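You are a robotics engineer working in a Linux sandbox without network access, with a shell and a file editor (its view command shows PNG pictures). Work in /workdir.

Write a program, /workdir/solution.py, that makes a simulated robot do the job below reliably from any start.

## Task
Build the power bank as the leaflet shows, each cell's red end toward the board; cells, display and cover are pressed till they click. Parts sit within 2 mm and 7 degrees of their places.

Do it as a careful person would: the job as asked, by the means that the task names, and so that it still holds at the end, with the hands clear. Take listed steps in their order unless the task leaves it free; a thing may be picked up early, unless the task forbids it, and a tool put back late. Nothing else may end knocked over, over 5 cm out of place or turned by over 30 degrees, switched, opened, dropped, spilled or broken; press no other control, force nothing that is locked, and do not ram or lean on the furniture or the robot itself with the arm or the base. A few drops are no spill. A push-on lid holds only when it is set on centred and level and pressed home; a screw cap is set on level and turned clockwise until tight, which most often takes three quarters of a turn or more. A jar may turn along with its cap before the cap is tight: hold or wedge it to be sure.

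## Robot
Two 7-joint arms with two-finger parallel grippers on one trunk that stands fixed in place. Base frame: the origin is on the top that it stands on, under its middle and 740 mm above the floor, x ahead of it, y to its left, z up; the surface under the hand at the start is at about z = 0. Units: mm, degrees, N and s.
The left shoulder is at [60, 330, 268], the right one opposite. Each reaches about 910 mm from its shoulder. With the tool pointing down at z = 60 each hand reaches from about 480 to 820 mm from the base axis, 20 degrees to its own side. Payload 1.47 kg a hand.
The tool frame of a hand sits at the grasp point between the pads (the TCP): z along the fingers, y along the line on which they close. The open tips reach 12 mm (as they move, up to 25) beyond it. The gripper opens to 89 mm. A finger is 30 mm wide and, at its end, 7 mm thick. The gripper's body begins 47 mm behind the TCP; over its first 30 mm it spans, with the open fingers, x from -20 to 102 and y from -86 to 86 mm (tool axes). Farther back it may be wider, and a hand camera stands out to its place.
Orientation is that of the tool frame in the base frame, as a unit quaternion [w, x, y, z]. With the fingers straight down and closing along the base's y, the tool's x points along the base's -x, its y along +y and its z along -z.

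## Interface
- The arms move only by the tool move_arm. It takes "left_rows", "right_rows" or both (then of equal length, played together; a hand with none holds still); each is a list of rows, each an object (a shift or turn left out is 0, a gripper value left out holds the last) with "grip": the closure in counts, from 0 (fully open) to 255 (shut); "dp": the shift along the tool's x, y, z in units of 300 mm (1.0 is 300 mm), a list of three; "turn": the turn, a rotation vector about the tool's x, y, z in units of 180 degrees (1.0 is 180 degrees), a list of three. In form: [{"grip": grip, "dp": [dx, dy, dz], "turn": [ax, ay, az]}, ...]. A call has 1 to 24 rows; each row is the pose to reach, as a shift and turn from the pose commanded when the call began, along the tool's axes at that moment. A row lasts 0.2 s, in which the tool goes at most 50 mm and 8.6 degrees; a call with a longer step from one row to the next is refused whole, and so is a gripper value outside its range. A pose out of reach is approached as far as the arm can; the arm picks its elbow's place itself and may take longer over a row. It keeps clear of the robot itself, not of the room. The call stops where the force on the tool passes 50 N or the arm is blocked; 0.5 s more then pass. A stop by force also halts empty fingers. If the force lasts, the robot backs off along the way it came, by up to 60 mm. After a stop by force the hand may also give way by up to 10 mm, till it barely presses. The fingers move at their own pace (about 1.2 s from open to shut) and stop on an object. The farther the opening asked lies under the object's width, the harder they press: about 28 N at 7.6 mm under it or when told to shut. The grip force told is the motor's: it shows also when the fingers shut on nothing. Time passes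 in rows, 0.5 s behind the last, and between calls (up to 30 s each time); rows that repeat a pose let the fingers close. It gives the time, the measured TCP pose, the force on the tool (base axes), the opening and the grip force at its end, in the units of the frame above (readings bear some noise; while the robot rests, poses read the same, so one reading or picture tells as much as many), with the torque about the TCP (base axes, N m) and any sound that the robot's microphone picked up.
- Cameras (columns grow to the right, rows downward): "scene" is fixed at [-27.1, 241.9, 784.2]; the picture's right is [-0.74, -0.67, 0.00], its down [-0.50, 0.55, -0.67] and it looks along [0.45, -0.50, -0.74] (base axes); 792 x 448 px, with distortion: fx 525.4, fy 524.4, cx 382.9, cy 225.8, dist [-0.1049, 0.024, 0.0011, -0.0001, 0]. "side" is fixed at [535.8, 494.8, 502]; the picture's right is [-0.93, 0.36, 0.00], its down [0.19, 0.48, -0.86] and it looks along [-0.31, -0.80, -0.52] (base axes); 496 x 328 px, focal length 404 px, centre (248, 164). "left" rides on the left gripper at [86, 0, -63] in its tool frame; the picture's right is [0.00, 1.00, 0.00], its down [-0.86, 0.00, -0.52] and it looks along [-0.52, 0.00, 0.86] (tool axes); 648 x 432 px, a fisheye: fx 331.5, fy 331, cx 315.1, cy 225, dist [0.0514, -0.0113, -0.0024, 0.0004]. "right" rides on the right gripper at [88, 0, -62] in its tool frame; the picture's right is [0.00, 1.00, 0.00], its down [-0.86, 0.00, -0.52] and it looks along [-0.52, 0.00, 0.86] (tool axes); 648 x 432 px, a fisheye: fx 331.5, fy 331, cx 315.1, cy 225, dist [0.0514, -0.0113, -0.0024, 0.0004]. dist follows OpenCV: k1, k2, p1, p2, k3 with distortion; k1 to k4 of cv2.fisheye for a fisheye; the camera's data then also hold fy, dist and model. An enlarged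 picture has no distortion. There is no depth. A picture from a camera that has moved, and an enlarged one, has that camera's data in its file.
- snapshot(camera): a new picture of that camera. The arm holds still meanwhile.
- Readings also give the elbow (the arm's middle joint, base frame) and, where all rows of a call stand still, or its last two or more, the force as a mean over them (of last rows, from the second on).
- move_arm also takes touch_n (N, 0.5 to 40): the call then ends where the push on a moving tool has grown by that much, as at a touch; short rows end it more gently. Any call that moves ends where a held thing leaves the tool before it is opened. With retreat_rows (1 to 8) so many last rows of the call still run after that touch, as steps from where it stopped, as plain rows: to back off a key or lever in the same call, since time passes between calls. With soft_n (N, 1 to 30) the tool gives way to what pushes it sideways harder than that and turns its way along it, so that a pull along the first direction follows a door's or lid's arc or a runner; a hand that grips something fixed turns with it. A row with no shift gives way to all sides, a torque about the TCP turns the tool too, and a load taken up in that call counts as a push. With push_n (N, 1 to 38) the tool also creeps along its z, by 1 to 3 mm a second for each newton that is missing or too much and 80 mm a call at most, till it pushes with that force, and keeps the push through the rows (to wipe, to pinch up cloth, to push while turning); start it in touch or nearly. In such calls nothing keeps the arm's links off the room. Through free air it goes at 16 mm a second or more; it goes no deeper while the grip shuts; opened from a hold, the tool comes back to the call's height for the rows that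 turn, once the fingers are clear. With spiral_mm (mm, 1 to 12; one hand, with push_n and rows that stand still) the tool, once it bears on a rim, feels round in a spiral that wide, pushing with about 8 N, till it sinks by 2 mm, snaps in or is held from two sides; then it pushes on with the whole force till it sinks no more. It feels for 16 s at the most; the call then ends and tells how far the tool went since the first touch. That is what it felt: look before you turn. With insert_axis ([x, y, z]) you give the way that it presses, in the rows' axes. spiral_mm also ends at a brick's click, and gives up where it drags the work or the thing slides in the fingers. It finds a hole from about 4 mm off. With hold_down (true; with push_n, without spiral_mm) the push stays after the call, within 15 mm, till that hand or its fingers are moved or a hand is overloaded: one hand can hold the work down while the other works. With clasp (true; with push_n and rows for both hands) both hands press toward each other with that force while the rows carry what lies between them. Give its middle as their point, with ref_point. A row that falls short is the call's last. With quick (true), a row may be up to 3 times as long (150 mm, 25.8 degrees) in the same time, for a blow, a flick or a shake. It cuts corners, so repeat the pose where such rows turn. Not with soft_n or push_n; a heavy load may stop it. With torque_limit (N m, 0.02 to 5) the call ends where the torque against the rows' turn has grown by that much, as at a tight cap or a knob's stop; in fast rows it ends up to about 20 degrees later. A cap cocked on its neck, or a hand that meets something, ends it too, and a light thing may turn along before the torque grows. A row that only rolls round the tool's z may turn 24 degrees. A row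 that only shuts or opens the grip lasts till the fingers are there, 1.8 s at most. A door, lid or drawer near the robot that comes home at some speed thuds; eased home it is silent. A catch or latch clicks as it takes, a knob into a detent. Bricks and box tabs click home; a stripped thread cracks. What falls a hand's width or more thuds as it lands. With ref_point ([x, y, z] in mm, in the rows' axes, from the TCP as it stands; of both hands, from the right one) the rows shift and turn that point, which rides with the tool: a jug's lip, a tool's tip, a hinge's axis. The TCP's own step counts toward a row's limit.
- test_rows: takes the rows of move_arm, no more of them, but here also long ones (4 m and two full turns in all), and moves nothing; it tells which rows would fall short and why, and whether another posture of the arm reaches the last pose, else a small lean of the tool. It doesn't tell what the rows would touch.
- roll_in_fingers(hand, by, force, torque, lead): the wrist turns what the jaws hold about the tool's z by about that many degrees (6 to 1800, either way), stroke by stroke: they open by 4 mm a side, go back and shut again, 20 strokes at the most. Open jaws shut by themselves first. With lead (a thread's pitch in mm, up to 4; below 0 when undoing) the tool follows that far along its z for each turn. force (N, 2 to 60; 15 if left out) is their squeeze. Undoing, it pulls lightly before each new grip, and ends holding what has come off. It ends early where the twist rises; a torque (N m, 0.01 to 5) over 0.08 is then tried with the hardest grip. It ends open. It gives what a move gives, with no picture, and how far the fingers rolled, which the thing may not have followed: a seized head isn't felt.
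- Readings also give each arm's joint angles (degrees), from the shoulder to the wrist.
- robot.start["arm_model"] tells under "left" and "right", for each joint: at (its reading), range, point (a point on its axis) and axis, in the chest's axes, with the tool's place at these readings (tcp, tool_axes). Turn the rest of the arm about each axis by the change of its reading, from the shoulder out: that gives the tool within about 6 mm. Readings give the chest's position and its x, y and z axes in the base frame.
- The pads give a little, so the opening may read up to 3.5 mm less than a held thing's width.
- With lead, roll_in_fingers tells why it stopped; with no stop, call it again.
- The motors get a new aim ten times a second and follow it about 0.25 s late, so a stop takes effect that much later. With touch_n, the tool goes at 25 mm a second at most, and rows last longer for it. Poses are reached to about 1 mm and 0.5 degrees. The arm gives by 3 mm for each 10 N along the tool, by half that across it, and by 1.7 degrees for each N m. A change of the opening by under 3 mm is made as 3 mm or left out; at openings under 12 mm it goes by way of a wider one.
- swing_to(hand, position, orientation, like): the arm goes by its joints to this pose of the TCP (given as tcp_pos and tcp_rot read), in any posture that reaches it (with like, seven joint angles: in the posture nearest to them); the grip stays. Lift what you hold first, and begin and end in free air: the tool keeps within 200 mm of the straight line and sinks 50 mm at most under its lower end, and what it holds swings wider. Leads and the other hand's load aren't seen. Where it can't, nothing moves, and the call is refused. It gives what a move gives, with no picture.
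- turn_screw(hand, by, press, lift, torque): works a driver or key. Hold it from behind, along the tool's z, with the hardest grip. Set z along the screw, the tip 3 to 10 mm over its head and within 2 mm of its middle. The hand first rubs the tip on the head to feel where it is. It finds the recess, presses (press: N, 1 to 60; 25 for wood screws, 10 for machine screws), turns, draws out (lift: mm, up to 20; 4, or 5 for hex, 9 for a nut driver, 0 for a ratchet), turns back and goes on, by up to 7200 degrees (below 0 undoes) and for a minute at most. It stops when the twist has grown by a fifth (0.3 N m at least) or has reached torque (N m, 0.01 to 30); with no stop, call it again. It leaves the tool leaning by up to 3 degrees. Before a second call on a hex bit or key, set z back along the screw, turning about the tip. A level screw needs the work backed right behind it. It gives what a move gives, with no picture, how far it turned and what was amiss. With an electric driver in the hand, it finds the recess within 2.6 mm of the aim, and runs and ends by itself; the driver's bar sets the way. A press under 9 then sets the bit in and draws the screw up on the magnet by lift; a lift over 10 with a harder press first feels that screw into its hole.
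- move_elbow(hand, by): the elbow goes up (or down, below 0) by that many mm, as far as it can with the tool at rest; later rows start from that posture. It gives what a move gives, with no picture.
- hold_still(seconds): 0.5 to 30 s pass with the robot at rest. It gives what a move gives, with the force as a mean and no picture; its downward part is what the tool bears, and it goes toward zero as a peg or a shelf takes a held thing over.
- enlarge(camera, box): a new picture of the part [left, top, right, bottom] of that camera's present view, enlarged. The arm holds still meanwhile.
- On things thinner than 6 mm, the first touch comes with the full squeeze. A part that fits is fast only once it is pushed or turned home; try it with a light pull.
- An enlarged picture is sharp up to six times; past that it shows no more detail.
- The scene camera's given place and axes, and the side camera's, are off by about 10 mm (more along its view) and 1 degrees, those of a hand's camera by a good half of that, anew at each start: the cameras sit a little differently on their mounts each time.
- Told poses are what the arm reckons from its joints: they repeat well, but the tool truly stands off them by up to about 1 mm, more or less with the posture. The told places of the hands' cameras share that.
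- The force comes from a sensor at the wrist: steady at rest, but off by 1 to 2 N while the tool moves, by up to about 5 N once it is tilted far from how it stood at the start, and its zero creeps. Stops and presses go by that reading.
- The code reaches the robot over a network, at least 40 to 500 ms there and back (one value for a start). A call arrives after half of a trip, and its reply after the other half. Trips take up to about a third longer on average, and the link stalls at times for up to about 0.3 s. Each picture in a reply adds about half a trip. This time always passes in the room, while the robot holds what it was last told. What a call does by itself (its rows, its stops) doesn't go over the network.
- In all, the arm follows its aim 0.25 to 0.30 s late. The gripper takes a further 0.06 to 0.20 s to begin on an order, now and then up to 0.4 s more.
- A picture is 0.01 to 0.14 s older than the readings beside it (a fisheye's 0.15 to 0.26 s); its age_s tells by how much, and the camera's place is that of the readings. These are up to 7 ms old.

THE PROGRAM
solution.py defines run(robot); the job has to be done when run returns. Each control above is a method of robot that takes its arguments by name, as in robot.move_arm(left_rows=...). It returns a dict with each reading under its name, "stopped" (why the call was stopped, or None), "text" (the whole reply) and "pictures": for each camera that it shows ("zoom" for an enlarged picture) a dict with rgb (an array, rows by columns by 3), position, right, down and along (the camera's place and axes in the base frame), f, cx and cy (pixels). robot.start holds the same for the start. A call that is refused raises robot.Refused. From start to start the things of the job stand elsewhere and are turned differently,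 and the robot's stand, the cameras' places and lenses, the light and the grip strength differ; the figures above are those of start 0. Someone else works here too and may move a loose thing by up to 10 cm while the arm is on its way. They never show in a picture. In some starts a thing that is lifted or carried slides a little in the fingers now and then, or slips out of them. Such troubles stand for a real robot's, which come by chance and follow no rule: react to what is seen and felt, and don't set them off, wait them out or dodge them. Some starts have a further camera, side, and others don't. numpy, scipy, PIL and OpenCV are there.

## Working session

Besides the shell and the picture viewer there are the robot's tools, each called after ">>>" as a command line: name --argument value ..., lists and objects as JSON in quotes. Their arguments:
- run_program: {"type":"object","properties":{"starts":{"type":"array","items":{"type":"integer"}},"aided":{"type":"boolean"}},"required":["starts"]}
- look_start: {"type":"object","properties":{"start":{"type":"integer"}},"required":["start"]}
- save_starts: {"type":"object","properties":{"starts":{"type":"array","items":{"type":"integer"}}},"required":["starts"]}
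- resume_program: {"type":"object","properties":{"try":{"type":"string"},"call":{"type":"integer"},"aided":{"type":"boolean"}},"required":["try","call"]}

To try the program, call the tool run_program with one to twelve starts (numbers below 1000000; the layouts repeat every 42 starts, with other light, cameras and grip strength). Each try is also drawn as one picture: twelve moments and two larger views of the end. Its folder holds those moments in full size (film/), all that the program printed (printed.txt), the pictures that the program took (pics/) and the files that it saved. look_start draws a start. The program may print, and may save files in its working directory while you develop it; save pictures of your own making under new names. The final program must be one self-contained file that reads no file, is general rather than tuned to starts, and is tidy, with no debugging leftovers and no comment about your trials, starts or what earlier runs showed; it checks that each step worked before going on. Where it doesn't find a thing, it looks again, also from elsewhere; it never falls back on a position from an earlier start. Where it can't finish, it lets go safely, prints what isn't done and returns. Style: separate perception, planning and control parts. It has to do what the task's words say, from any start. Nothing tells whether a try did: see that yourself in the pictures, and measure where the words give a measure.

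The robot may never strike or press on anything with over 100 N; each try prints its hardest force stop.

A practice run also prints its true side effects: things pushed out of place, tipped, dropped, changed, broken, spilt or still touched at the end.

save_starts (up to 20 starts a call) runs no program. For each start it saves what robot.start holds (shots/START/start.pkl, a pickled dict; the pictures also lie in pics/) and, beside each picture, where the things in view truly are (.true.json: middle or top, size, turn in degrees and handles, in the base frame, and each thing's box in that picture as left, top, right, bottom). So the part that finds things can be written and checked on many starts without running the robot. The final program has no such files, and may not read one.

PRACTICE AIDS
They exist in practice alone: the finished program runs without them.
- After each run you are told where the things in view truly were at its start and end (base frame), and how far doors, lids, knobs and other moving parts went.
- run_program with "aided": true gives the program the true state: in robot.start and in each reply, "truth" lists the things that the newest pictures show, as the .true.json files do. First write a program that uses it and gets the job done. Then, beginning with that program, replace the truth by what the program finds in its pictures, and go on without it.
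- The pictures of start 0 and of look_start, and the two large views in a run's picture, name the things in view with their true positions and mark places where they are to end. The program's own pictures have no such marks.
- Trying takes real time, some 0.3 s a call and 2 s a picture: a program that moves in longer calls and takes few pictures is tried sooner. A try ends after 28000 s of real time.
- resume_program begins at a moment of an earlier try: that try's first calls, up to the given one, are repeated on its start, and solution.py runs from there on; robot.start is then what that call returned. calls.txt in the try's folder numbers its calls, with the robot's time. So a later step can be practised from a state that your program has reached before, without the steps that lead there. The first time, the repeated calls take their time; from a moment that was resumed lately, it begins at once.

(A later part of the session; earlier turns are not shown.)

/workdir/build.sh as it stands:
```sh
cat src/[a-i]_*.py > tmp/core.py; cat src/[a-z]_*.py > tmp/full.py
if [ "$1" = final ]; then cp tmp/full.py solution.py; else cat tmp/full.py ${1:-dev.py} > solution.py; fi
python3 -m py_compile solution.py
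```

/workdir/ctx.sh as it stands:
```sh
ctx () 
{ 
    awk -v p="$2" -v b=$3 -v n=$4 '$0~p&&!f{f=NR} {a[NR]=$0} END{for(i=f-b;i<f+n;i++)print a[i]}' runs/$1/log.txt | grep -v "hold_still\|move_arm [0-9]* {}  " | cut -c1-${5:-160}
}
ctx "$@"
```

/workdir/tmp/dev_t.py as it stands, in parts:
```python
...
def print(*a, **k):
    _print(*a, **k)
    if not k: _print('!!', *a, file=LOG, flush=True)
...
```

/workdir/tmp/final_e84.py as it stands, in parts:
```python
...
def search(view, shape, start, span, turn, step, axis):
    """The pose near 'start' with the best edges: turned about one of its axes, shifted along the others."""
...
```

>>> run_program --starts '[158,159,160,161,162,163,164,165,166,167]'

```text
start 158: the program ran to its end; ended at 490 s after 289 calls; force stops 0; side effects: none; picture: runs/073_start158/film.png
truly, at the start (base frame, mm): power bank case middle [313.0, -86.0, 9.0], turned 35.0 degrees; charger board middle [349.0, 65.0, 14.0], turned -77.0 degrees; purple cell middle [379.0, -254.0, 12.0], turned 107.0 degrees; purple cell middle [447.0, -405.0, 9.0], turned -14.0 degrees; purple cell middle [236.0, -212.0, 9.0], turned -96.0 degrees; purple cell middle [541.0, -418.0, 9.0], turned -89.0 degrees; charge display middle [421.0, 81.0, 14.0], turned -77.0 degrees; power bank cover middle [454.0, -138.0, 10.0], turned -90.0 degrees; power bank leaflet middle [629.0, -104.0, 133.0], turned -95.0 degrees; cell mat middle [399.0, -323.0, 4.0], turned -90.0 degrees; small parts mat middle [382.0, 72.0, 5.0], turned -77.0 degrees; black work mat middle [404.0, -138.0, 2.0], turned -90.0 degrees; scrap tray middle [399.0, 213.0, 11.0], turned -90.0 degrees; orange phone leaflet middle [633.0, 398.0, 133.0], turned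 -90.0 degrees
truly, at the end (base frame, mm): power bank case middle [314.0, -84.0, 9.0], turned 34.0 degrees; charger board middle [255.0, -123.0, 13.0], turned 34.0 degrees; purple cell middle [290.0, -86.0, 14.0], turned 34.0 degrees; purple cell middle [361.0, -65.0, 14.0], turned 34.0 degrees; purple cell middle [303.0, -105.0, 14.0], turned 34.0 degrees; purple cell middle [349.0, -46.0, 14.0], turned 34.0 degrees; charge display middle [258.0, -121.0, 19.0], turned 35.0 degrees; power bank cover middle [314.0, -84.0, 20.0], turned 34.0 degrees; black work mat middle [405.0, -138.0, 2.0], turned -90.0 degrees; small parts mat middle [382.0, 72.0, 5.0], turned -77.0 degrees; power bank leaflet middle [629.0, -104.0, 133.0], turned -95.0 degrees; scrap tray middle [399.0, 213.0, 11.0], turned -90.0 degrees; cell mat middle [399.0, -323.0, 4.0], turned -90.0 degrees; phone cover middle [369.0, 398.0, 29.0], turned -90.0 degrees; blue battery middle [429.0, 590.0, 14.0], turned -90.0 degrees; green parts mat middle [389.0, 590.0, 5.0], turned -90.0 degrees
The power bank is built.

start 159: the program ran to its end; ended at 924 s after 489 calls; force stops 0; side effects: none; picture: runs/073_start159/film.png
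truly, at the start (base frame, mm): power bank case middle [152.0, -207.0, 8.0], turned -164.0 degrees; charger board middle [203.0, 76.0, 14.0], turned -88.0 degrees; purple cell middle [261.0, -65.0, 12.0], turned -134.0 degrees; purple cell middle [237.0, -411.0, 9.0], turned -169.0 degrees; purple cell middle [283.0, -320.0, 12.0], turned 22.0 degrees; purple cell middle [438.0, -435.0, 9.0], turned 132.0 degrees; charge display middle [277.0, 78.0, 14.0], turned -88.0 degrees; power bank cover middle [355.0, -154.0, 10.0], turned -89.0 degrees; power bank leaflet middle [529.0, -86.0, 133.0], turned -92.0 degrees; cell mat middle [299.0, -323.0, 4.0], turned -90.0 degrees; black work mat middle [305.0, -155.0, 2.0], turned -89.0 degrees; small parts mat middle [237.0, 77.0, 5.0], turned -88.0 degrees; scrap tray middle [299.0, 213.0, 11.0], turned -90.0 degrees
truly, at the end (base frame, mm): power bank case middle [180.0, -154.0, 9.0], turned -156.0 degrees; charger board middle [245.0, -125.0, 14.0], turned -156.0 degrees; purple cell middle [194.0, -135.0, 13.0], turned -156.0 degrees; purple cell middle [203.0, -155.0, 14.0], turned -156.0 degrees; purple cell middle [129.0, -164.0, 12.0], turned -156.0 degrees; purple cell middle [139.0, -185.0, 13.0], turned -155.0 degrees; charge display middle [241.0, -126.0, 20.0], turned -156.0 degrees; power bank cover middle [179.0, -154.0, 19.0], turned -155.0 degrees; power bank leaflet middle [529.0, -86.0, 133.0], turned -92.0 degrees; black work mat middle [305.0, -155.0, 2.0], turned -89.0 degrees; small parts mat middle [237.0, 77.0, 5.0], turned -88.0 degrees; scrap tray middle [299.0, 213.0, 11.0], turned -90.0 degrees; cell mat middle [298.0, -322.0, 4.0], turned -90.0 degrees; orange phone leaflet middle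 [533.0, 398.0, 133.0], turned -90.0 degrees; phone cover middle [269.0, 398.0, 29.0], turned -90.0 degrees; blue battery middle [329.0, 590.0, 14.0], turned -90.0 degrees
board: the case slipped out of the fingers
cell: the cell slipped out of the fingers
cell: the fingers met something on the way to the cell
cell: the cell slipped out of the fingers
cell: the cell was out of reach of a grip and was shoved
cell: the fingers shut at 10 mm, not on the cell
cell: the cell slipped out of the fingers
cell: the cell lies askew
The power bank is built.

start 160: the program ran to its end; ended at 491 s after 283 calls; force stops 0; side effects: none; picture: runs/073_start160/film.png
truly, at the start (base frame, mm): power bank case middle [362.0, -138.0, 10.0], turned -90.0 degrees; charger board middle [305.0, 48.0, 14.0], turned -92.0 degrees; purple cell middle [214.0, -298.0, 9.0], turned 58.0 degrees; purple cell middle [208.0, -120.0, 9.0], turned 155.0 degrees; purple cell middle [305.0, -256.0, 9.0], turned 159.0 degrees; purple cell middle [285.0, -194.0, 11.0], turned -20.0 degrees; charge display middle [379.0, 45.0, 14.0], turned -92.0 degrees; power bank cover middle [454.0, -138.0, 10.0], turned -90.0 degrees; power bank leaflet middle [633.0, -172.0, 133.0], turned -89.0 degrees; black work mat middle [404.0, -138.0, 2.0], turned -90.0 degrees; small parts mat middle [339.0, 47.0, 5.0], turned -92.0 degrees; cell mat middle [399.0, -323.0, 4.0], turned -90.0 degrees; scrap tray middle [399.0, 213.0, 11.0], turned -90.0 degrees
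truly, at the end (base frame, mm): power bank case middle [364.0, -136.0, 9.0], turned -90.0 degrees; charger board middle [364.0, -64.0, 14.0], turned -90.0 degrees; purple cell middle [375.0, -186.0, 14.0], turned -90.0 degrees; purple cell middle [353.0, -186.0, 14.0], turned -90.0 degrees; purple cell middle [375.0, -115.0, 14.0], turned -90.0 degrees; purple cell middle [353.0, -115.0, 14.0], turned -90.0 degrees; charge display middle [364.0, -69.0, 19.0], turned -90.0 degrees; power bank cover middle [364.0, -136.0, 20.0], turned -90.0 degrees; small parts mat middle [339.0, 47.0, 5.0], turned -92.0 degrees; black work mat middle [404.0, -138.0, 2.0], turned -90.0 degrees; scrap tray middle [399.0, 213.0, 11.0], turned -90.0 degrees; power bank leaflet middle [633.0, -172.0, 133.0], turned -89.0 degrees; cell mat middle [399.0, -323.0, 4.0], turned -90.0 degrees; phone cover middle [369.0, 398.0, 29.0], turned -90.0 degrees; blue battery middle [429.0, 590.0, 14.0], turned -90.0 degrees; green parts mat middle [389.0, 590.0, 5.0], turned -90.0 degrees
cell: the fingers shut at 10 mm, not on the cell
The power bank is built.

start 161: the program ran to its end; ended at 442 s after 289 calls; force stops 0; side effects: none; picture: runs/073_start161/film.png
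truly, at the start (base frame, mm): power bank case middle [344.0, -129.0, 10.0], turned -84.0 degrees; charger board middle [329.0, 86.0, 14.0], turned -81.0 degrees; purple cell middle [298.0, -294.0, 9.0], turned 41.0 degrees; purple cell middle [217.0, -157.0, 9.0], turned 128.0 degrees; purple cell middle [414.0, -60.0, 12.0], turned 81.0 degrees; purple cell middle [464.0, -321.0, 12.0], turned -64.0 degrees; charge display middle [402.0, 97.0, 14.0], turned -81.0 degrees; power bank cover middle [470.0, -128.0, 10.0], turned -88.0 degrees; cell mat middle [397.0, -353.0, 4.0], turned -64.0 degrees; small parts mat middle [363.0, 91.0, 5.0], turned -81.0 degrees; scrap tray middle [399.0, 213.0, 11.0], turned -90.0 degrees; black work mat middle [420.0, -129.0, 2.0], turned -88.0 degrees; power bank leaflet middle [648.0, -149.0, 133.0], turned -91.0 degrees; phone cover middle [369.0, 398.0, 29.0], turned -90.0 degrees; orange phone leaflet middle [633.0, 398.0, 133.0], turned -90.0 degrees
truly, at the end (base frame, mm): power bank case middle [347.0, -128.0, 9.0], turned -84.0 degrees; charger board middle [340.0, -57.0, 14.0], turned -84.0 degrees; purple cell middle [341.0, -179.0, 14.0], turned -84.0 degrees; purple cell middle [356.0, -106.0, 14.0], turned -85.0 degrees; purple cell middle [334.0, -108.0, 14.0], turned -84.0 degrees; purple cell middle [363.0, -177.0, 14.0], turned -83.0 degrees; charge display middle [341.0, -61.0, 19.0], turned -84.0 degrees; power bank cover middle [347.0, -128.0, 20.0], turned -84.0 degrees; black work mat middle [420.0, -129.0, 2.0], turned -88.0 degrees; small parts mat middle [363.0, 91.0, 5.0], turned -81.0 degrees; scrap tray middle [399.0, 213.0, 11.0], turned -90.0 degrees; power bank leaflet middle [648.0,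 -149.0, 133.0], turned -91.0 degrees; cell mat middle [397.0, -353.0, 4.0], turned -64.0 degrees; phone cover middle [369.0, 398.0, 29.0], turned -90.0 degrees; blue battery middle [429.0, 590.0, 14.0], turned -90.0 degrees; green parts mat middle [389.0, 590.0, 5.0], turned -90.0 degrees
cover: the cover is not seen where it was
The power bank is built.

start 162: the program ran to its end; ended at 601 s after 351 calls; force stops 0; side effects: none; picture: runs/073_start162/film.png
truly, at the start (base frame, mm): power bank case middle [216.0, -173.0, 7.0], turned 151.0 degrees; charger board middle [381.0, 63.0, 14.0], turned -100.0 degrees; purple cell middle [240.0, -410.0, 9.0], turned 88.0 degrees; purple cell middle [610.0, -375.0, 9.0], turned -60.0 degrees; purple cell middle [375.0, -280.0, 12.0], turned -98.0 degrees; purple cell middle [270.0, -323.0, 9.0], turned -79.0 degrees; charge display middle [454.0, 50.0, 14.0], turned -100.0 degrees; power bank cover middle [445.0, -120.0, 10.0], turned -90.0 degrees; power bank leaflet middle [640.0, -98.0, 133.0], turned -94.0 degrees; small parts mat middle [415.0, 57.0, 5.0], turned -100.0 degrees; cell mat middle [399.0, -323.0, 4.0], turned -90.0 degrees; black work mat middle [395.0, -119.0, 2.0], turned -90.0 degrees; scrap tray middle [399.0, 213.0, 11.0], turned -90.0 degrees
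truly, at the end (base frame, mm): power bank case middle [213.0, -161.0, 7.0], turned 148.0 degrees; charger board middle [274.0, -200.0, 11.0], turned 148.0 degrees; purple cell middle [177.0, -125.0, 11.0], turned 148.0 degrees; purple cell middle [165.0, -144.0, 11.0], turned 148.0 degrees; purple cell middle [225.0, -182.0, 11.0], turned 147.0 degrees; purple cell middle [237.0, -163.0, 11.0], turned 148.0 degrees; charge display middle [270.0, -197.0, 16.0], turned 148.0 degrees; power bank cover middle [213.0, -161.0, 17.0], turned 148.0 degrees; black work mat middle [398.0, -119.0, 2.0], turned -89.0 degrees; small parts mat middle [415.0, 57.0, 5.0], turned -100.0 degrees; power bank leaflet middle [640.0, -98.0, 133.0], turned -94.0 degrees; scrap tray middle [399.0, 213.0, 11.0], turned -90.0 degrees; cell mat middle [399.0, -323.0, 4.0], turned -90.0 degrees; phone cover middle [369.0, 398.0, 29.0], turned -90.0 degrees; blue battery middle [429.0, 590.0, 14.0], turned -90.0 degrees; green parts mat middle [389.0, 590.0, 5.0], turned -90.0 degrees
cell: the cell slipped out of the fingers
cell: stopped in row 1 (right hand): the held thing left the tool; the commanded pose is now the measured one
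cell: the cell did not click
cell: the fingers shut at 10 mm, not on the cell
The power bank is built.

start 163: the program ran to its end; ended at 434 s after 297 calls; force stops 0; side effects: none; picture: runs/073_start163/film.png
truly, at the start (base frame, mm): power bank case middle [211.0, -153.0, 7.0], turned -57.0 degrees; charger board middle [313.0, 83.0, 14.0], turned -104.0 degrees; purple cell middle [473.0, -423.0, 11.0], turned -130.0 degrees; purple cell middle [387.0, -430.0, 11.0], turned -95.0 degrees; purple cell middle [402.0, -233.0, 12.0], turned 119.0 degrees; purple cell middle [289.0, -321.0, 9.0], turned 80.0 degrees; charge display middle [385.0, 65.0, 14.0], turned -104.0 degrees; power bank cover middle [482.0, -115.0, 9.0], turned 88.0 degrees; black work mat middle [404.0, -138.0, 2.0], turned -90.0 degrees; cell mat middle [420.0, -362.0, 4.0], turned -87.0 degrees; power bank leaflet middle [632.0, -48.0, 133.0], turned -87.0 degrees; small parts mat middle [346.0, 75.0, 5.0], turned -104.0 degrees; scrap tray middle [399.0, 213.0, 11.0], turned -90.0 degrees
truly, at the end (base frame, mm): power bank case middle [215.0, -149.0, 7.0], turned -58.0 degrees; charger board middle [177.0, -89.0, 11.0], turned -58.0 degrees; purple cell middle [251.0, -186.0, 11.0], turned -58.0 degrees; purple cell middle [233.0, -198.0, 11.0], turned -58.0 degrees; purple cell middle [213.0, -126.0, 11.0], turned -56.0 degrees; purple cell middle [194.0, -138.0, 11.0], turned -58.0 degrees; charge display middle [179.0, -93.0, 16.0], turned -58.0 degrees; power bank cover middle [215.0, -149.0, 17.0], turned -57.0 degrees; black work mat middle [404.0, -138.0, 2.0], turned -90.0 degrees; small parts mat middle [346.0, 75.0, 5.0], turned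 -104.0 degrees; power bank leaflet middle [632.0, -48.0, 133.0], turned -87.0 degrees; scrap tray middle [399.0, 213.0, 11.0], turned -90.0 degrees; phone cover middle [369.0, 398.0, 29.0], turned -90.0 degrees; cell mat middle [420.0, -362.0, 4.0], turned -87.0 degrees; blue battery middle [429.0, 590.0, 14.0], turned -90.0 degrees; green parts mat middle [389.0, 590.0, 5.0], turned -90.0 degrees
cell: the fingers shut at 10 mm, not on the cell
The power bank is built.

start 164: the program ran to its end; ended at 459 s after 275 calls; force stops 0; side effects: none; picture: runs/073_start164/film.png
truly, at the start (base frame, mm): power bank case middle [336.0, -121.0, 10.0], turned -92.0 degrees; charger board middle [295.0, 83.0, 14.0], turned -95.0 degrees; purple cell middle [241.0, -398.0, 9.0], turned 22.0 degrees; purple cell middle [190.0, -181.0, 9.0], turned -113.0 degrees; purple cell middle [263.0, -139.0, 11.0], turned -28.0 degrees; purple cell middle [401.0, -428.0, 9.0], turned 130.0 degrees; charge display middle [368.0, 77.0, 14.0], turned -95.0 degrees; power bank cover middle [428.0, -124.0, 10.0], turned -92.0 degrees; power bank leaflet middle [620.0, -134.0, 133.0], turned -88.0 degrees; cell mat middle [399.0, -323.0, 4.0], turned -90.0 degrees; black work mat middle [378.0, -123.0, 2.0], turned -92.0 degrees; small parts mat middle [328.0, 80.0, 5.0], turned -95.0 degrees; scrap tray middle [399.0, 213.0, 11.0], turned -90.0 degrees
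truly, at the end (base frame, mm): power bank case middle [338.0, -119.0, 9.0], turned -92.0 degrees; charger board middle [341.0, -48.0, 14.0], turned -91.0 degrees; purple cell middle [325.0, -169.0, 14.0], turned -92.0 degrees; purple cell middle [350.0, -99.0, 14.0], turned -92.0 degrees; purple cell middle [328.0, -98.0, 14.0], turned -92.0 degrees; purple cell middle [347.0, -170.0, 14.0], turned -93.0 degrees; charge display middle [341.0, -53.0, 19.0], turned -92.0 degrees; power bank cover middle [338.0, -119.0, 20.0], turned -92.0 degrees; black work mat middle [379.0, -122.0, 2.0], turned -92.0 degrees; small parts mat middle [328.0, 80.0, 5.0], turned -95.0 degrees; power bank leaflet middle [620.0, -134.0, 133.0], turned -88.0 degrees; scrap tray middle [399.0, 213.0, 11.0], turned -90.0 degrees; cell mat middle [399.0, -323.0, 4.0], turned -90.0 degrees; phone cover middle [369.0, 398.0, 29.0], turned -90.0 degrees; blue battery middle [429.0, 590.0, 14.0], turned -90.0 degrees; green parts mat middle [389.0, 590.0, 5.0], turned -90.0 degrees
cell: the fingers shut at 10 mm, not on the cell
The power bank is built.

start 165: the program ran to its end; ended at 762 s after 378 calls; force stops 0; side effects: none; picture: runs/073_start165/film.png
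truly, at the start (base frame, mm): power bank case middle [230.0, -120.0, 8.0], turned -146.0 degrees; charger board middle [297.0, 63.0, 14.0], turned -91.0 degrees; purple cell middle [565.0, -409.0, 9.0], turned -148.0 degrees; purple cell middle [242.0, -239.0, 9.0], turned 106.0 degrees; purple cell middle [455.0, -433.0, 9.0], turned -180.0 degrees; purple cell middle [138.0, -264.0, 9.0], turned 74.0 degrees; charge display middle [371.0, 62.0, 14.0], turned -91.0 degrees; power bank cover middle [414.0, -127.0, 10.0], turned -53.0 degrees; black work mat middle [374.0, -125.0, 2.0], turned -89.0 degrees; power bank leaflet middle [651.0, -142.0, 133.0], turned -91.0 degrees; small parts mat middle [331.0, 63.0, 5.0], turned -91.0 degrees; cell mat middle [399.0, -323.0, 4.0], turned -90.0 degrees; scrap tray middle [399.0, 213.0, 11.0], turned -90.0 degrees
truly, at the end (base frame, mm): power bank case middle [231.0, -118.0, 8.0], turned -145.0 degrees; charger board middle [290.0, -77.0, 14.0], turned -146.0 degrees; purple cell middle [184.0, -137.0, 12.0], turned -146.0 degrees; purple cell middle [242.0, -97.0, 13.0], turned -146.0 degrees; purple cell middle [255.0, -115.0, 13.0], turned -145.0 degrees; purple cell middle [197.0, -155.0, 12.0], turned -145.0 degrees; charge display middle [286.0, -80.0, 19.0], turned -146.0 degrees; power bank cover middle [231.0, -118.0, 19.0], turned -145.0 degrees; black work mat middle [374.0, -124.0, 2.0], turned -89.0 degrees; small parts mat middle [331.0, 63.0, 5.0], turned -91.0 degrees; scrap tray middle [399.0, 213.0, 11.0], turned -90.0 degrees; power bank leaflet middle [651.0, -142.0, 133.0], turned -91.0 degrees; cell mat middle [399.0, -323.0, 4.0], turned -90.0 degrees; phone cover middle [369.0, 398.0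, 29.0], turned -90.0 degrees; blue battery middle [429.0, 590.0, 14.0], turned -90.0 degrees; green parts mat middle [389.0, 590.0, 5.0], turned -90.0 degrees
cell: the cell is not seen where it was
cell: the cell does not sit in the fingers as it should
The power bank is built.

start 166: the program ran to its end; ended at 441 s after 309 calls; force stops 1, the hardest at 50 N; side effects: none; picture: runs/073_start166/film.png
truly, at the start (base frame, mm): power bank case middle [349.0, -436.0, 7.0], turned -176.0 degrees; charger board middle [318.0, 87.0, 14.0], turned -110.0 degrees; purple cell middle [163.0, -179.0, 9.0], turned 1.0 degrees; purple cell middle [294.0, -89.0, 11.0], turned -19.0 degrees; purple cell middle [259.0, -242.0, 9.0], turned -2.0 degrees; purple cell middle [160.0, -272.0, 9.0], turned -166.0 degrees; charge display middle [387.0, 62.0, 14.0], turned -110.0 degrees; power bank cover middle [466.0, -140.0, 10.0], turned -89.0 degrees; power bank leaflet middle [630.0, -106.0, 133.0], turned -88.0 degrees; black work mat middle [416.0, -141.0, 2.0], turned -89.0 degrees; small parts mat middle [350.0, 76.0, 5.0], turned -110.0 degrees; cell mat middle [399.0, -323.0, 4.0], turned -90.0 degrees; scrap tray middle [399.0, 213.0, 11.0], turned -90.0 degrees
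truly, at the end (base frame, mm): power bank case middle [369.0, -405.0, 7.0], turned 176.0 degrees; charger board middle [440.0, -410.0, 11.0], turned 176.0 degrees; purple cell middle [389.0, -418.0, 11.0], turned 175.0 degrees; purple cell middle [318.0, -413.0, 11.0], turned 176.0 degrees; purple cell middle [390.0, -396.0, 11.0], turned 176.0 degrees; purple cell middle [320.0, -391.0, 11.0], turned 176.0 degrees; charge display middle [435.0, -410.0, 16.0], turned 176.0 degrees; power bank cover middle [369.0, -405.0, 17.0], turned 176.0 degrees; black work mat middle [416.0, -141.0, 2.0], turned -89.0 degrees; small parts mat middle [350.0, 76.0, 5.0], turned -110.0 degrees; power bank leaflet middle [630.0, -106.0, 133.0], turned -88.0 degrees; scrap tray middle [399.0, 213.0, 11.0], turned -90.0 degrees; cell mat middle [399.0, -323.0, 4.0], turned -90.0 degrees; phone cover middle [369.0, 398.0, 29.0], turned -90.0 degrees; green parts mat middle [389.0, 590.0, 5.0], turned -90.0 degrees; orange phone leaflet middle [633.0, 398.0, 133.0], turned -90.0 degrees
board: the case was out of reach of a grip and was shoved
cell: the cell lies askew
The power bank is built.

start 167: the program ran to its end; ended at 565 s after 339 calls; force stops 0; side effects: none; picture: runs/073_start167/film.png
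truly, at the start (base frame, mm): power bank case middle [130.0, -161.0, 7.0], turned -67.0 degrees; charger board middle [180.0, 55.0, 14.0], turned -95.0 degrees; purple cell middle [272.0, -52.0, 12.0], turned 83.0 degrees; purple cell middle [258.0, -161.0, 12.0], turned 160.0 degrees; purple cell middle [304.0, -244.0, 12.0], turned -84.0 degrees; purple cell middle [386.0, -262.0, 9.0], turned 169.0 degrees; charge display middle [254.0, 48.0, 14.0], turned -95.0 degrees; power bank cover middle [354.0, -138.0, 10.0], turned -90.0 degrees; power bank leaflet middle [539.0, -106.0, 133.0], turned -91.0 degrees; black work mat middle [304.0, -138.0, 2.0], turned -90.0 degrees; cell mat middle [299.0, -323.0, 4.0], turned -90.0 degrees; small parts mat middle [214.0, 52.0, 5.0], turned -95.0 degrees; scrap tray middle [299.0, 213.0, 11.0], turned -90.0 degrees
truly, at the end (base frame, mm): power bank case middle [180.0, -66.0, 9.0], turned -129.0 degrees; charger board middle [224.0, -10.0, 14.0], turned -129.0 degrees; purple cell middle [184.0, -43.0, 13.0], turned -129.0 degrees; purple cell middle [201.0, -57.0, 14.0], turned -129.0 degrees; purple cell middle [140.0, -98.0, 12.0], turned -128.0 degrees; purple cell middle [157.0, -112.0, 12.0], turned -129.0 degrees; charge display middle [221.0, -14.0, 19.0], turned -129.0 degrees; power bank cover middle [179.0, -66.0, 19.0], turned -128.0 degrees; black work mat middle [304.0, -138.0, 2.0], turned -90.0 degrees; power bank leaflet middle [539.0, -106.0, 133.0], turned -91.0 degrees; small parts mat middle [214.0, 52.0, 5.0], turned -95.0 degrees; scrap tray middle [299.0, 213.0, 11.0], turned -90.0 degrees; cell mat middle [299.0, -323.0, 4.0], turned -90.0 degrees; orange phone leaflet middle [533.0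, 398.0, 133.0], turned -90.0 degrees; phone cover middle [269.0, 398.0, 29.0], turned -90.0 degrees; blue battery middle [329.0, 590.0, 14.0], turned -90.0 degrees
The power bank is built.
```

```bash
cd /workdir && cat > tmp/check73.py <<'E'
import numpy as np
R={158:[(314,-84,9,34),(255,-123,13,34),(258,-121,19,35),(290,-86,14,34),(361,-65,14,34),(303,-105,14,34),(349,-46,14,34),(314,-84,20,34)],
159:[(180,-154,9,-156),(245,-125,14,-156),(241,-126,20,-156),(194,-135,13,-156),(203,-155,14,-156),(129,-164,12,-156),(139,-185,13,-155),(179,-154,19,-155)],
160:[(364,-136,9,-90),(364,-64,14,-90),(364,-69,19,-90),(375,-186,14,-90),(353,-186,14,-90),(375,-115,14,-90),(353,-115,14,-90),(364,-136,20,-90)],
161:[(347,-128,9,-84),(340,-57,14,-84),(341,-61,19,-84),(341,-179,14,-84),(356,-106,14,-85),(334,-108,14,-84),(363,-177,14,-83),(347,-128,20,-84)],
162:[(213,-161,7,148),(274,-200,11,148),(270,-197,16,148),(177,-125,11,148),(165,-144,11,148),(225,-182,11,147),(237,-163,11,148),(213,-161,17,148)],
163:[(215,-149,7,-58),(177,-89,11,-58),(179,-93,16,-58),(251,-186,11,-58),(233,-198,11,-58),(213,-126,11,-56),(194,-138,11,-58),(215,-149,17,-57)],
164:[(338,-119,9,-92),(341,-48,14,-91),(341,-53,19,-92),(325,-169,14,-92),(350,-99,14,-92),(328,-98,14,-92),(347,-170,14,-93),(338,-119,20,-92)],
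165:[(231,-118,8,-145),(290,-77,14,-146),(286,-80,19,-146),(184,-137,12,-146),(242,-97,13,-146),(255,-115,13,-145),(197,-155,12,-145),(231,-118,19,-145)],
166:[(369,-405,7,176),(440,-410,11,176),(435,-410,16,176),(389,-418,11,175),(318,-413,11,176),(390,-396,11,176),(320,-391,11,176),(369,-405,17,176)],
167:[(180,-66,9,-129),(224,-10,14,-129),(221,-14,19,-129),(184,-43,13,-129),(201,-57,14,-129),(140,-98,12,-128),(157,-112,12,-129),(179,-66,19,-128)]}
for s,r in R.items():
    r=np.array(r,float); c=r[0]; a=np.radians(c[3]); M=np.array([[np.cos(a),np.sin(a)],[-np.sin(a),np.cos(a)]])
    xy=(r[1:,:2]-c[:2])@M.T; cells=np.array([(x,y) for x in(-20.8,50) for y in(-11.05,11.05)])
    want=np.array([(-71.55,0),(-66.75,0),*[cells[np.linalg.norm(cells-p,axis=1).argmin()] for p in xy[2:6]],(0,0)])
    print(s,'max xy off %.1f'%np.linalg.norm(xy-want,axis=1).max(),'seats',len({tuple(w) for w in want[2:6]}),'z off',np.round(r[1:,2]-c[2]-(4,9.4,4.7,4.7,4.7,4.7,10),1),'turn',np.abs(r[1:,3]-c[3]).max())
E
python3 tmp/check73.py; grep -iE "stop|force" runs/073_start166/calls.txt | head -3; bash ctx.sh 070_start40 "lies askew" 7 26 | grep -E "#|rests_on|!!|^>" | cut -c1-150 | head -30
```

```text
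158 max xy off 1.1 seats 4 z off [0.  0.6 0.3 0.3 0.3 0.3 1. ] turn 1.0
159 max xy off 1.0 seats 4 z off [ 1.   1.6 -0.7  0.3 -1.7 -0.7  0. ] turn 1.0
160 max xy off 0.5 seats 4 z off [1.  0.6 0.3 0.3 0.3 0.3 1. ] turn 0.0
161 max xy off 1.2 seats 4 z off [1.  0.6 0.3 0.3 0.3 0.3 1. ] turn 1.0
162 max xy off 1.1 seats 4 z off [ 0.  -0.4 -0.7 -0.7 -0.7 -0.7  0. ] turn 1.0
163 max xy off 1.1 seats 4 z off [ 0.  -0.4 -0.7 -0.7 -0.7 -0.7  0. ] turn 2.0
164 max xy off 1.0 seats 4 z off [1.  0.6 0.3 0.3 0.3 0.3 1. ] turn 1.0
165 max xy off 1.0 seats 4 z off [ 2.   1.6 -0.7  0.3  0.3 -0.7  1. ] turn 1.0
166 max xy off 0.8 seats 4 z off [ 0.  -0.4 -0.7 -0.7 -0.7 -0.7  0. ] turn 1.0
167 max xy off 1.1 seats 4 z off [ 1.   0.6 -0.7  0.3 -1.7 -1.7  0. ] turn 1.0
rests_on cell [ 0.8  0.4  7.9 -0.  -8.5 -0.1] False
!! cell: the cell lies askew
> review
  #212 move_arm 1 {} grip 0 [335.4 -50.5  99.8] w 88.8 F [-0.3 -0.2  0.2]    
rests_on cell [ 0.1  0.6  6.9  0.  -8.3 -0.3] False
> press_home cell(371.1 -427.7 18.2 | -0.0 -8.4 177.3)
  #218 move_arm 1 {} grip 255 [ 379.5 -415.4  112.6] w 0.0 F [-0.2  0.2  0.2]    
  #221 move_arm 18 {'touch_n': 15}  [ 369.  -427.1   43.7] w 0.0 F [-4.1 -1.1 12.3] snap  [-11  -5  -6 159  -1  26 -14] 
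> fetch cell
> plan cell(160.4 -271.1 8.6 | -0.0 0.0 -166.4)
```

View /workdir/runs/073_start166/film.png

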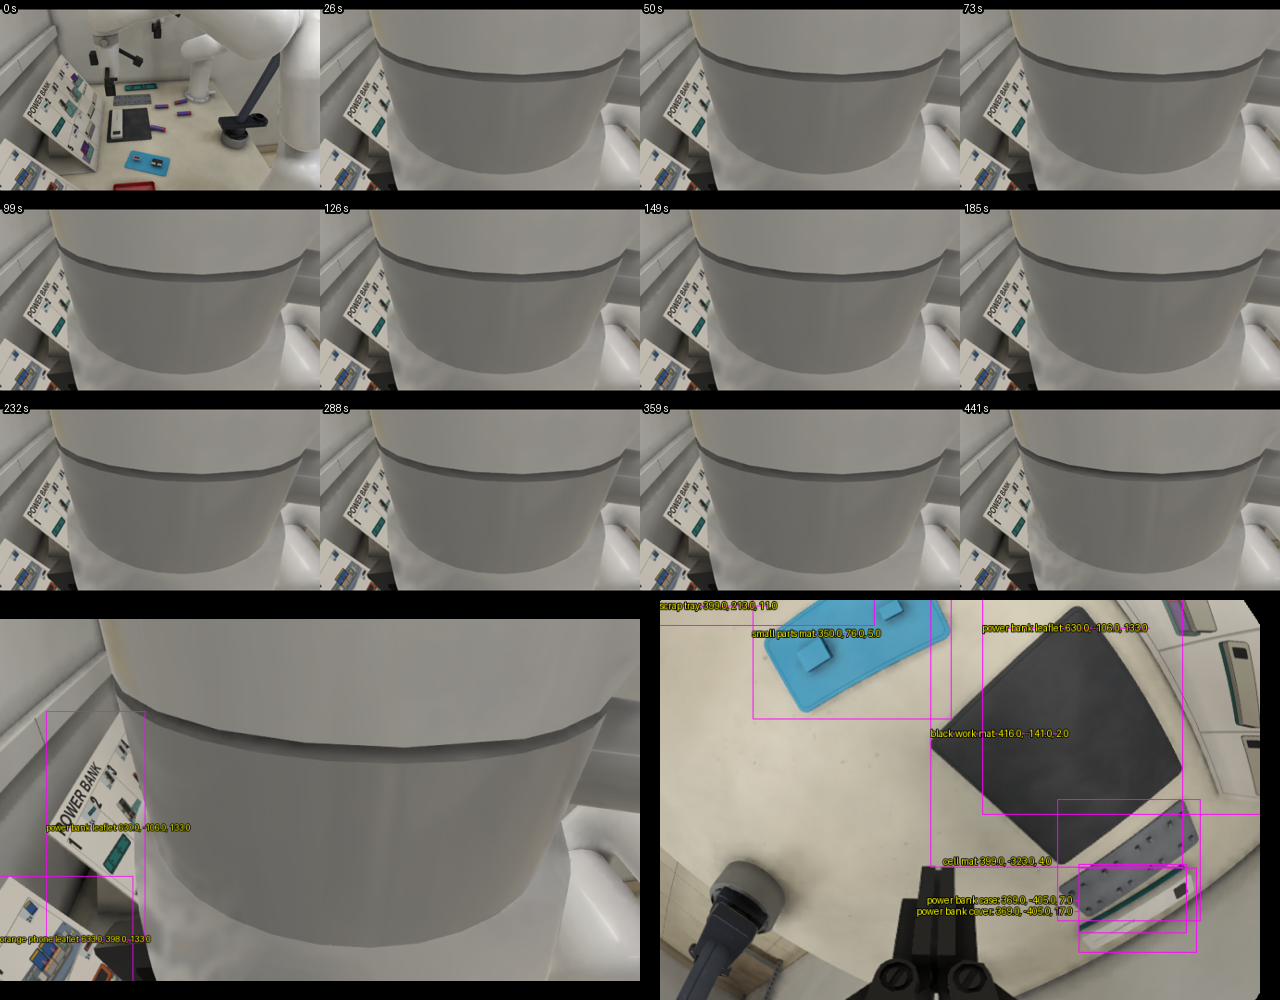

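```bash
cd /workdir && head -3 runs/073_start166/calls.txt && sh build.sh
```

```text
1 0.1 s snapshot
2 0.2 s snapshot
3 5.7 s move_arm
```

>>> resume_program --try "073_start166" --call 1

```text
start 166: the program ran to its end; ended at 440 s after 305 calls; force stops 0; side effects: none; picture: runs/074_start166/film.png
truly, at the start (base frame, mm): power bank case middle [349.0, -436.0, 7.0], turned -176.0 degrees; charger board middle [318.0, 87.0, 14.0], turned -110.0 degrees; purple cell middle [163.0, -179.0, 9.0], turned 1.0 degrees; purple cell middle [294.0, -89.0, 11.0], turned -19.0 degrees; purple cell middle [259.0, -242.0, 9.0], turned -2.0 degrees; purple cell middle [160.0, -272.0, 9.0], turned -166.0 degrees; charge display middle [387.0, 62.0, 14.0], turned -110.0 degrees; power bank cover middle [466.0, -140.0, 10.0], turned -89.0 degrees; power bank leaflet middle [630.0, -106.0, 133.0], turned -88.0 degrees; black work mat middle [416.0, -141.0, 2.0], turned -89.0 degrees; small parts mat middle [350.0, 76.0, 5.0], turned -110.0 degrees; cell mat middle [399.0, -323.0, 4.0], turned -90.0 degrees; scrap tray middle [399.0, 213.0, 11.0], turned -90.0 degrees
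truly, at the end (base frame, mm): power bank case middle [368.0, -409.0, 7.0], turned 173.0 degrees; charger board middle [440.0, -418.0, 11.0], turned 173.0 degrees; purple cell middle [388.0, -423.0, 11.0], turned 173.0 degrees; purple cell middle [317.0, -415.0, 11.0], turned 173.0 degrees; purple cell middle [391.0, -401.0, 11.0], turned 174.0 degrees; purple cell middle [320.0, -393.0, 11.0], turned 173.0 degrees; charge display middle [435.0, -417.0, 16.0], turned 174.0 degrees; power bank cover middle [368.0, -409.0, 17.0], turned 173.0 degrees; black work mat middle [416.0, -141.0, 2.0], turned -89.0 degrees; small parts mat middle [350.0, 76.0, 5.0], turned -110.0 degrees; power bank leaflet middle [630.0, -106.0, 133.0], turned -88.0 degrees; scrap tray middle [399.0, 213.0, 11.0], turned -90.0 degrees; cell mat middle [399.0, -323.0, 4.0], turned -90.0 degrees; phone cover middle [369.0, 398.0, 29.0], turned -90.0 degrees; green parts mat middle [389.0, 590.0, 5.0], turned -90.0 degrees; orange phone leaflet middle [633.0, 398.0, 133.0], turned -90.0 degrees
board: the case was out of reach of a grip and was shoved
The power bank is built.
calls 305 pictures 73 cpu 38
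```

```bash
cd /workdir && cp tmp/final_e84.py solution.py && r=$(ls -d runs/*_start166 | tail -1) && echo $r && grep -n "stopped" $r/log.txt | grep -v TOUCH | cut -c1-170; grep -nE "^  #" $r/log.txt | python3 -c "
import sys,re
for l in sys.stdin:
    m=re.search(r'F \[([^\]]*)\]',l); f=[float(x) for x in m.group(1).split()]
    if sum(x*x for x in f)**.5>27: print(l[:160].rstrip())"
```

```text
runs/074_start166
206:  #138 move_arm 8 {'touch_n': 14}  [ 415.9 -413.6   44. ] w 0.0 F [ 0.6 -0.3  1.2] snap stopped in row 8 (right hand): the force on the tool changed  
268:  #170 move_arm 13 {'touch_n': 15}  [ 373.5 -397.1   44.1] w 0.0 F [0.3 0.6 1.5] snap stopped in row 13 (right hand): the force on the tool change [-85 -20  79 157  3
396:  #235 move_arm 12 {'touch_n': 15}  [ 318.7 -391.8   44.2] w 0.0 F [-0.7  0.   1.6] snap stopped in row 12 (right hand): the force on the tool change [-13 -16   0 170
460:  #266 move_arm 12 {'touch_n': 15}  [ 316.3 -412.8   44.2] w 0.0 F [-0.1  0.2  1.7] snap stopped in row 12 (right hand): the force on the tool change [-49 -18  38 169
510:  #294 move_arm 3 {'touch_n': 4.0}  [ 367.4 -409.3   39. ] w 47.2 F [-0.1  0.1  1. ]  stopped in row 3 (right hand): the force on the tool changed  
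523:  #302 move_arm 11 {'touch_n': 24}  [ 367.5 -408.4   47.8] w 0.0 F [-0.9  0.5  2.5] snap stopped in row 11 (right hand): the force on the tool change [ -5  -7 -10 160
```

```bash
cd /workdir && cmp solution.py runs/073_start167/solution.py && python3 -m py_compile solution.py && echo "solution.py is the build used in the last ten tries" && tail -9 solution.py
```

```text
solution.py is the build used in the last ten tries

def run(robot):
    builder = Builder(robot)
    try:
        done = builder.build()
    finally:
        builder.finish()
    left = [shape.name for shape, _ in STEPS[len(builder.scout.built):]]
    print('The power bank is built.' if done else 'Not built in: ' + ', '.join(left))
```

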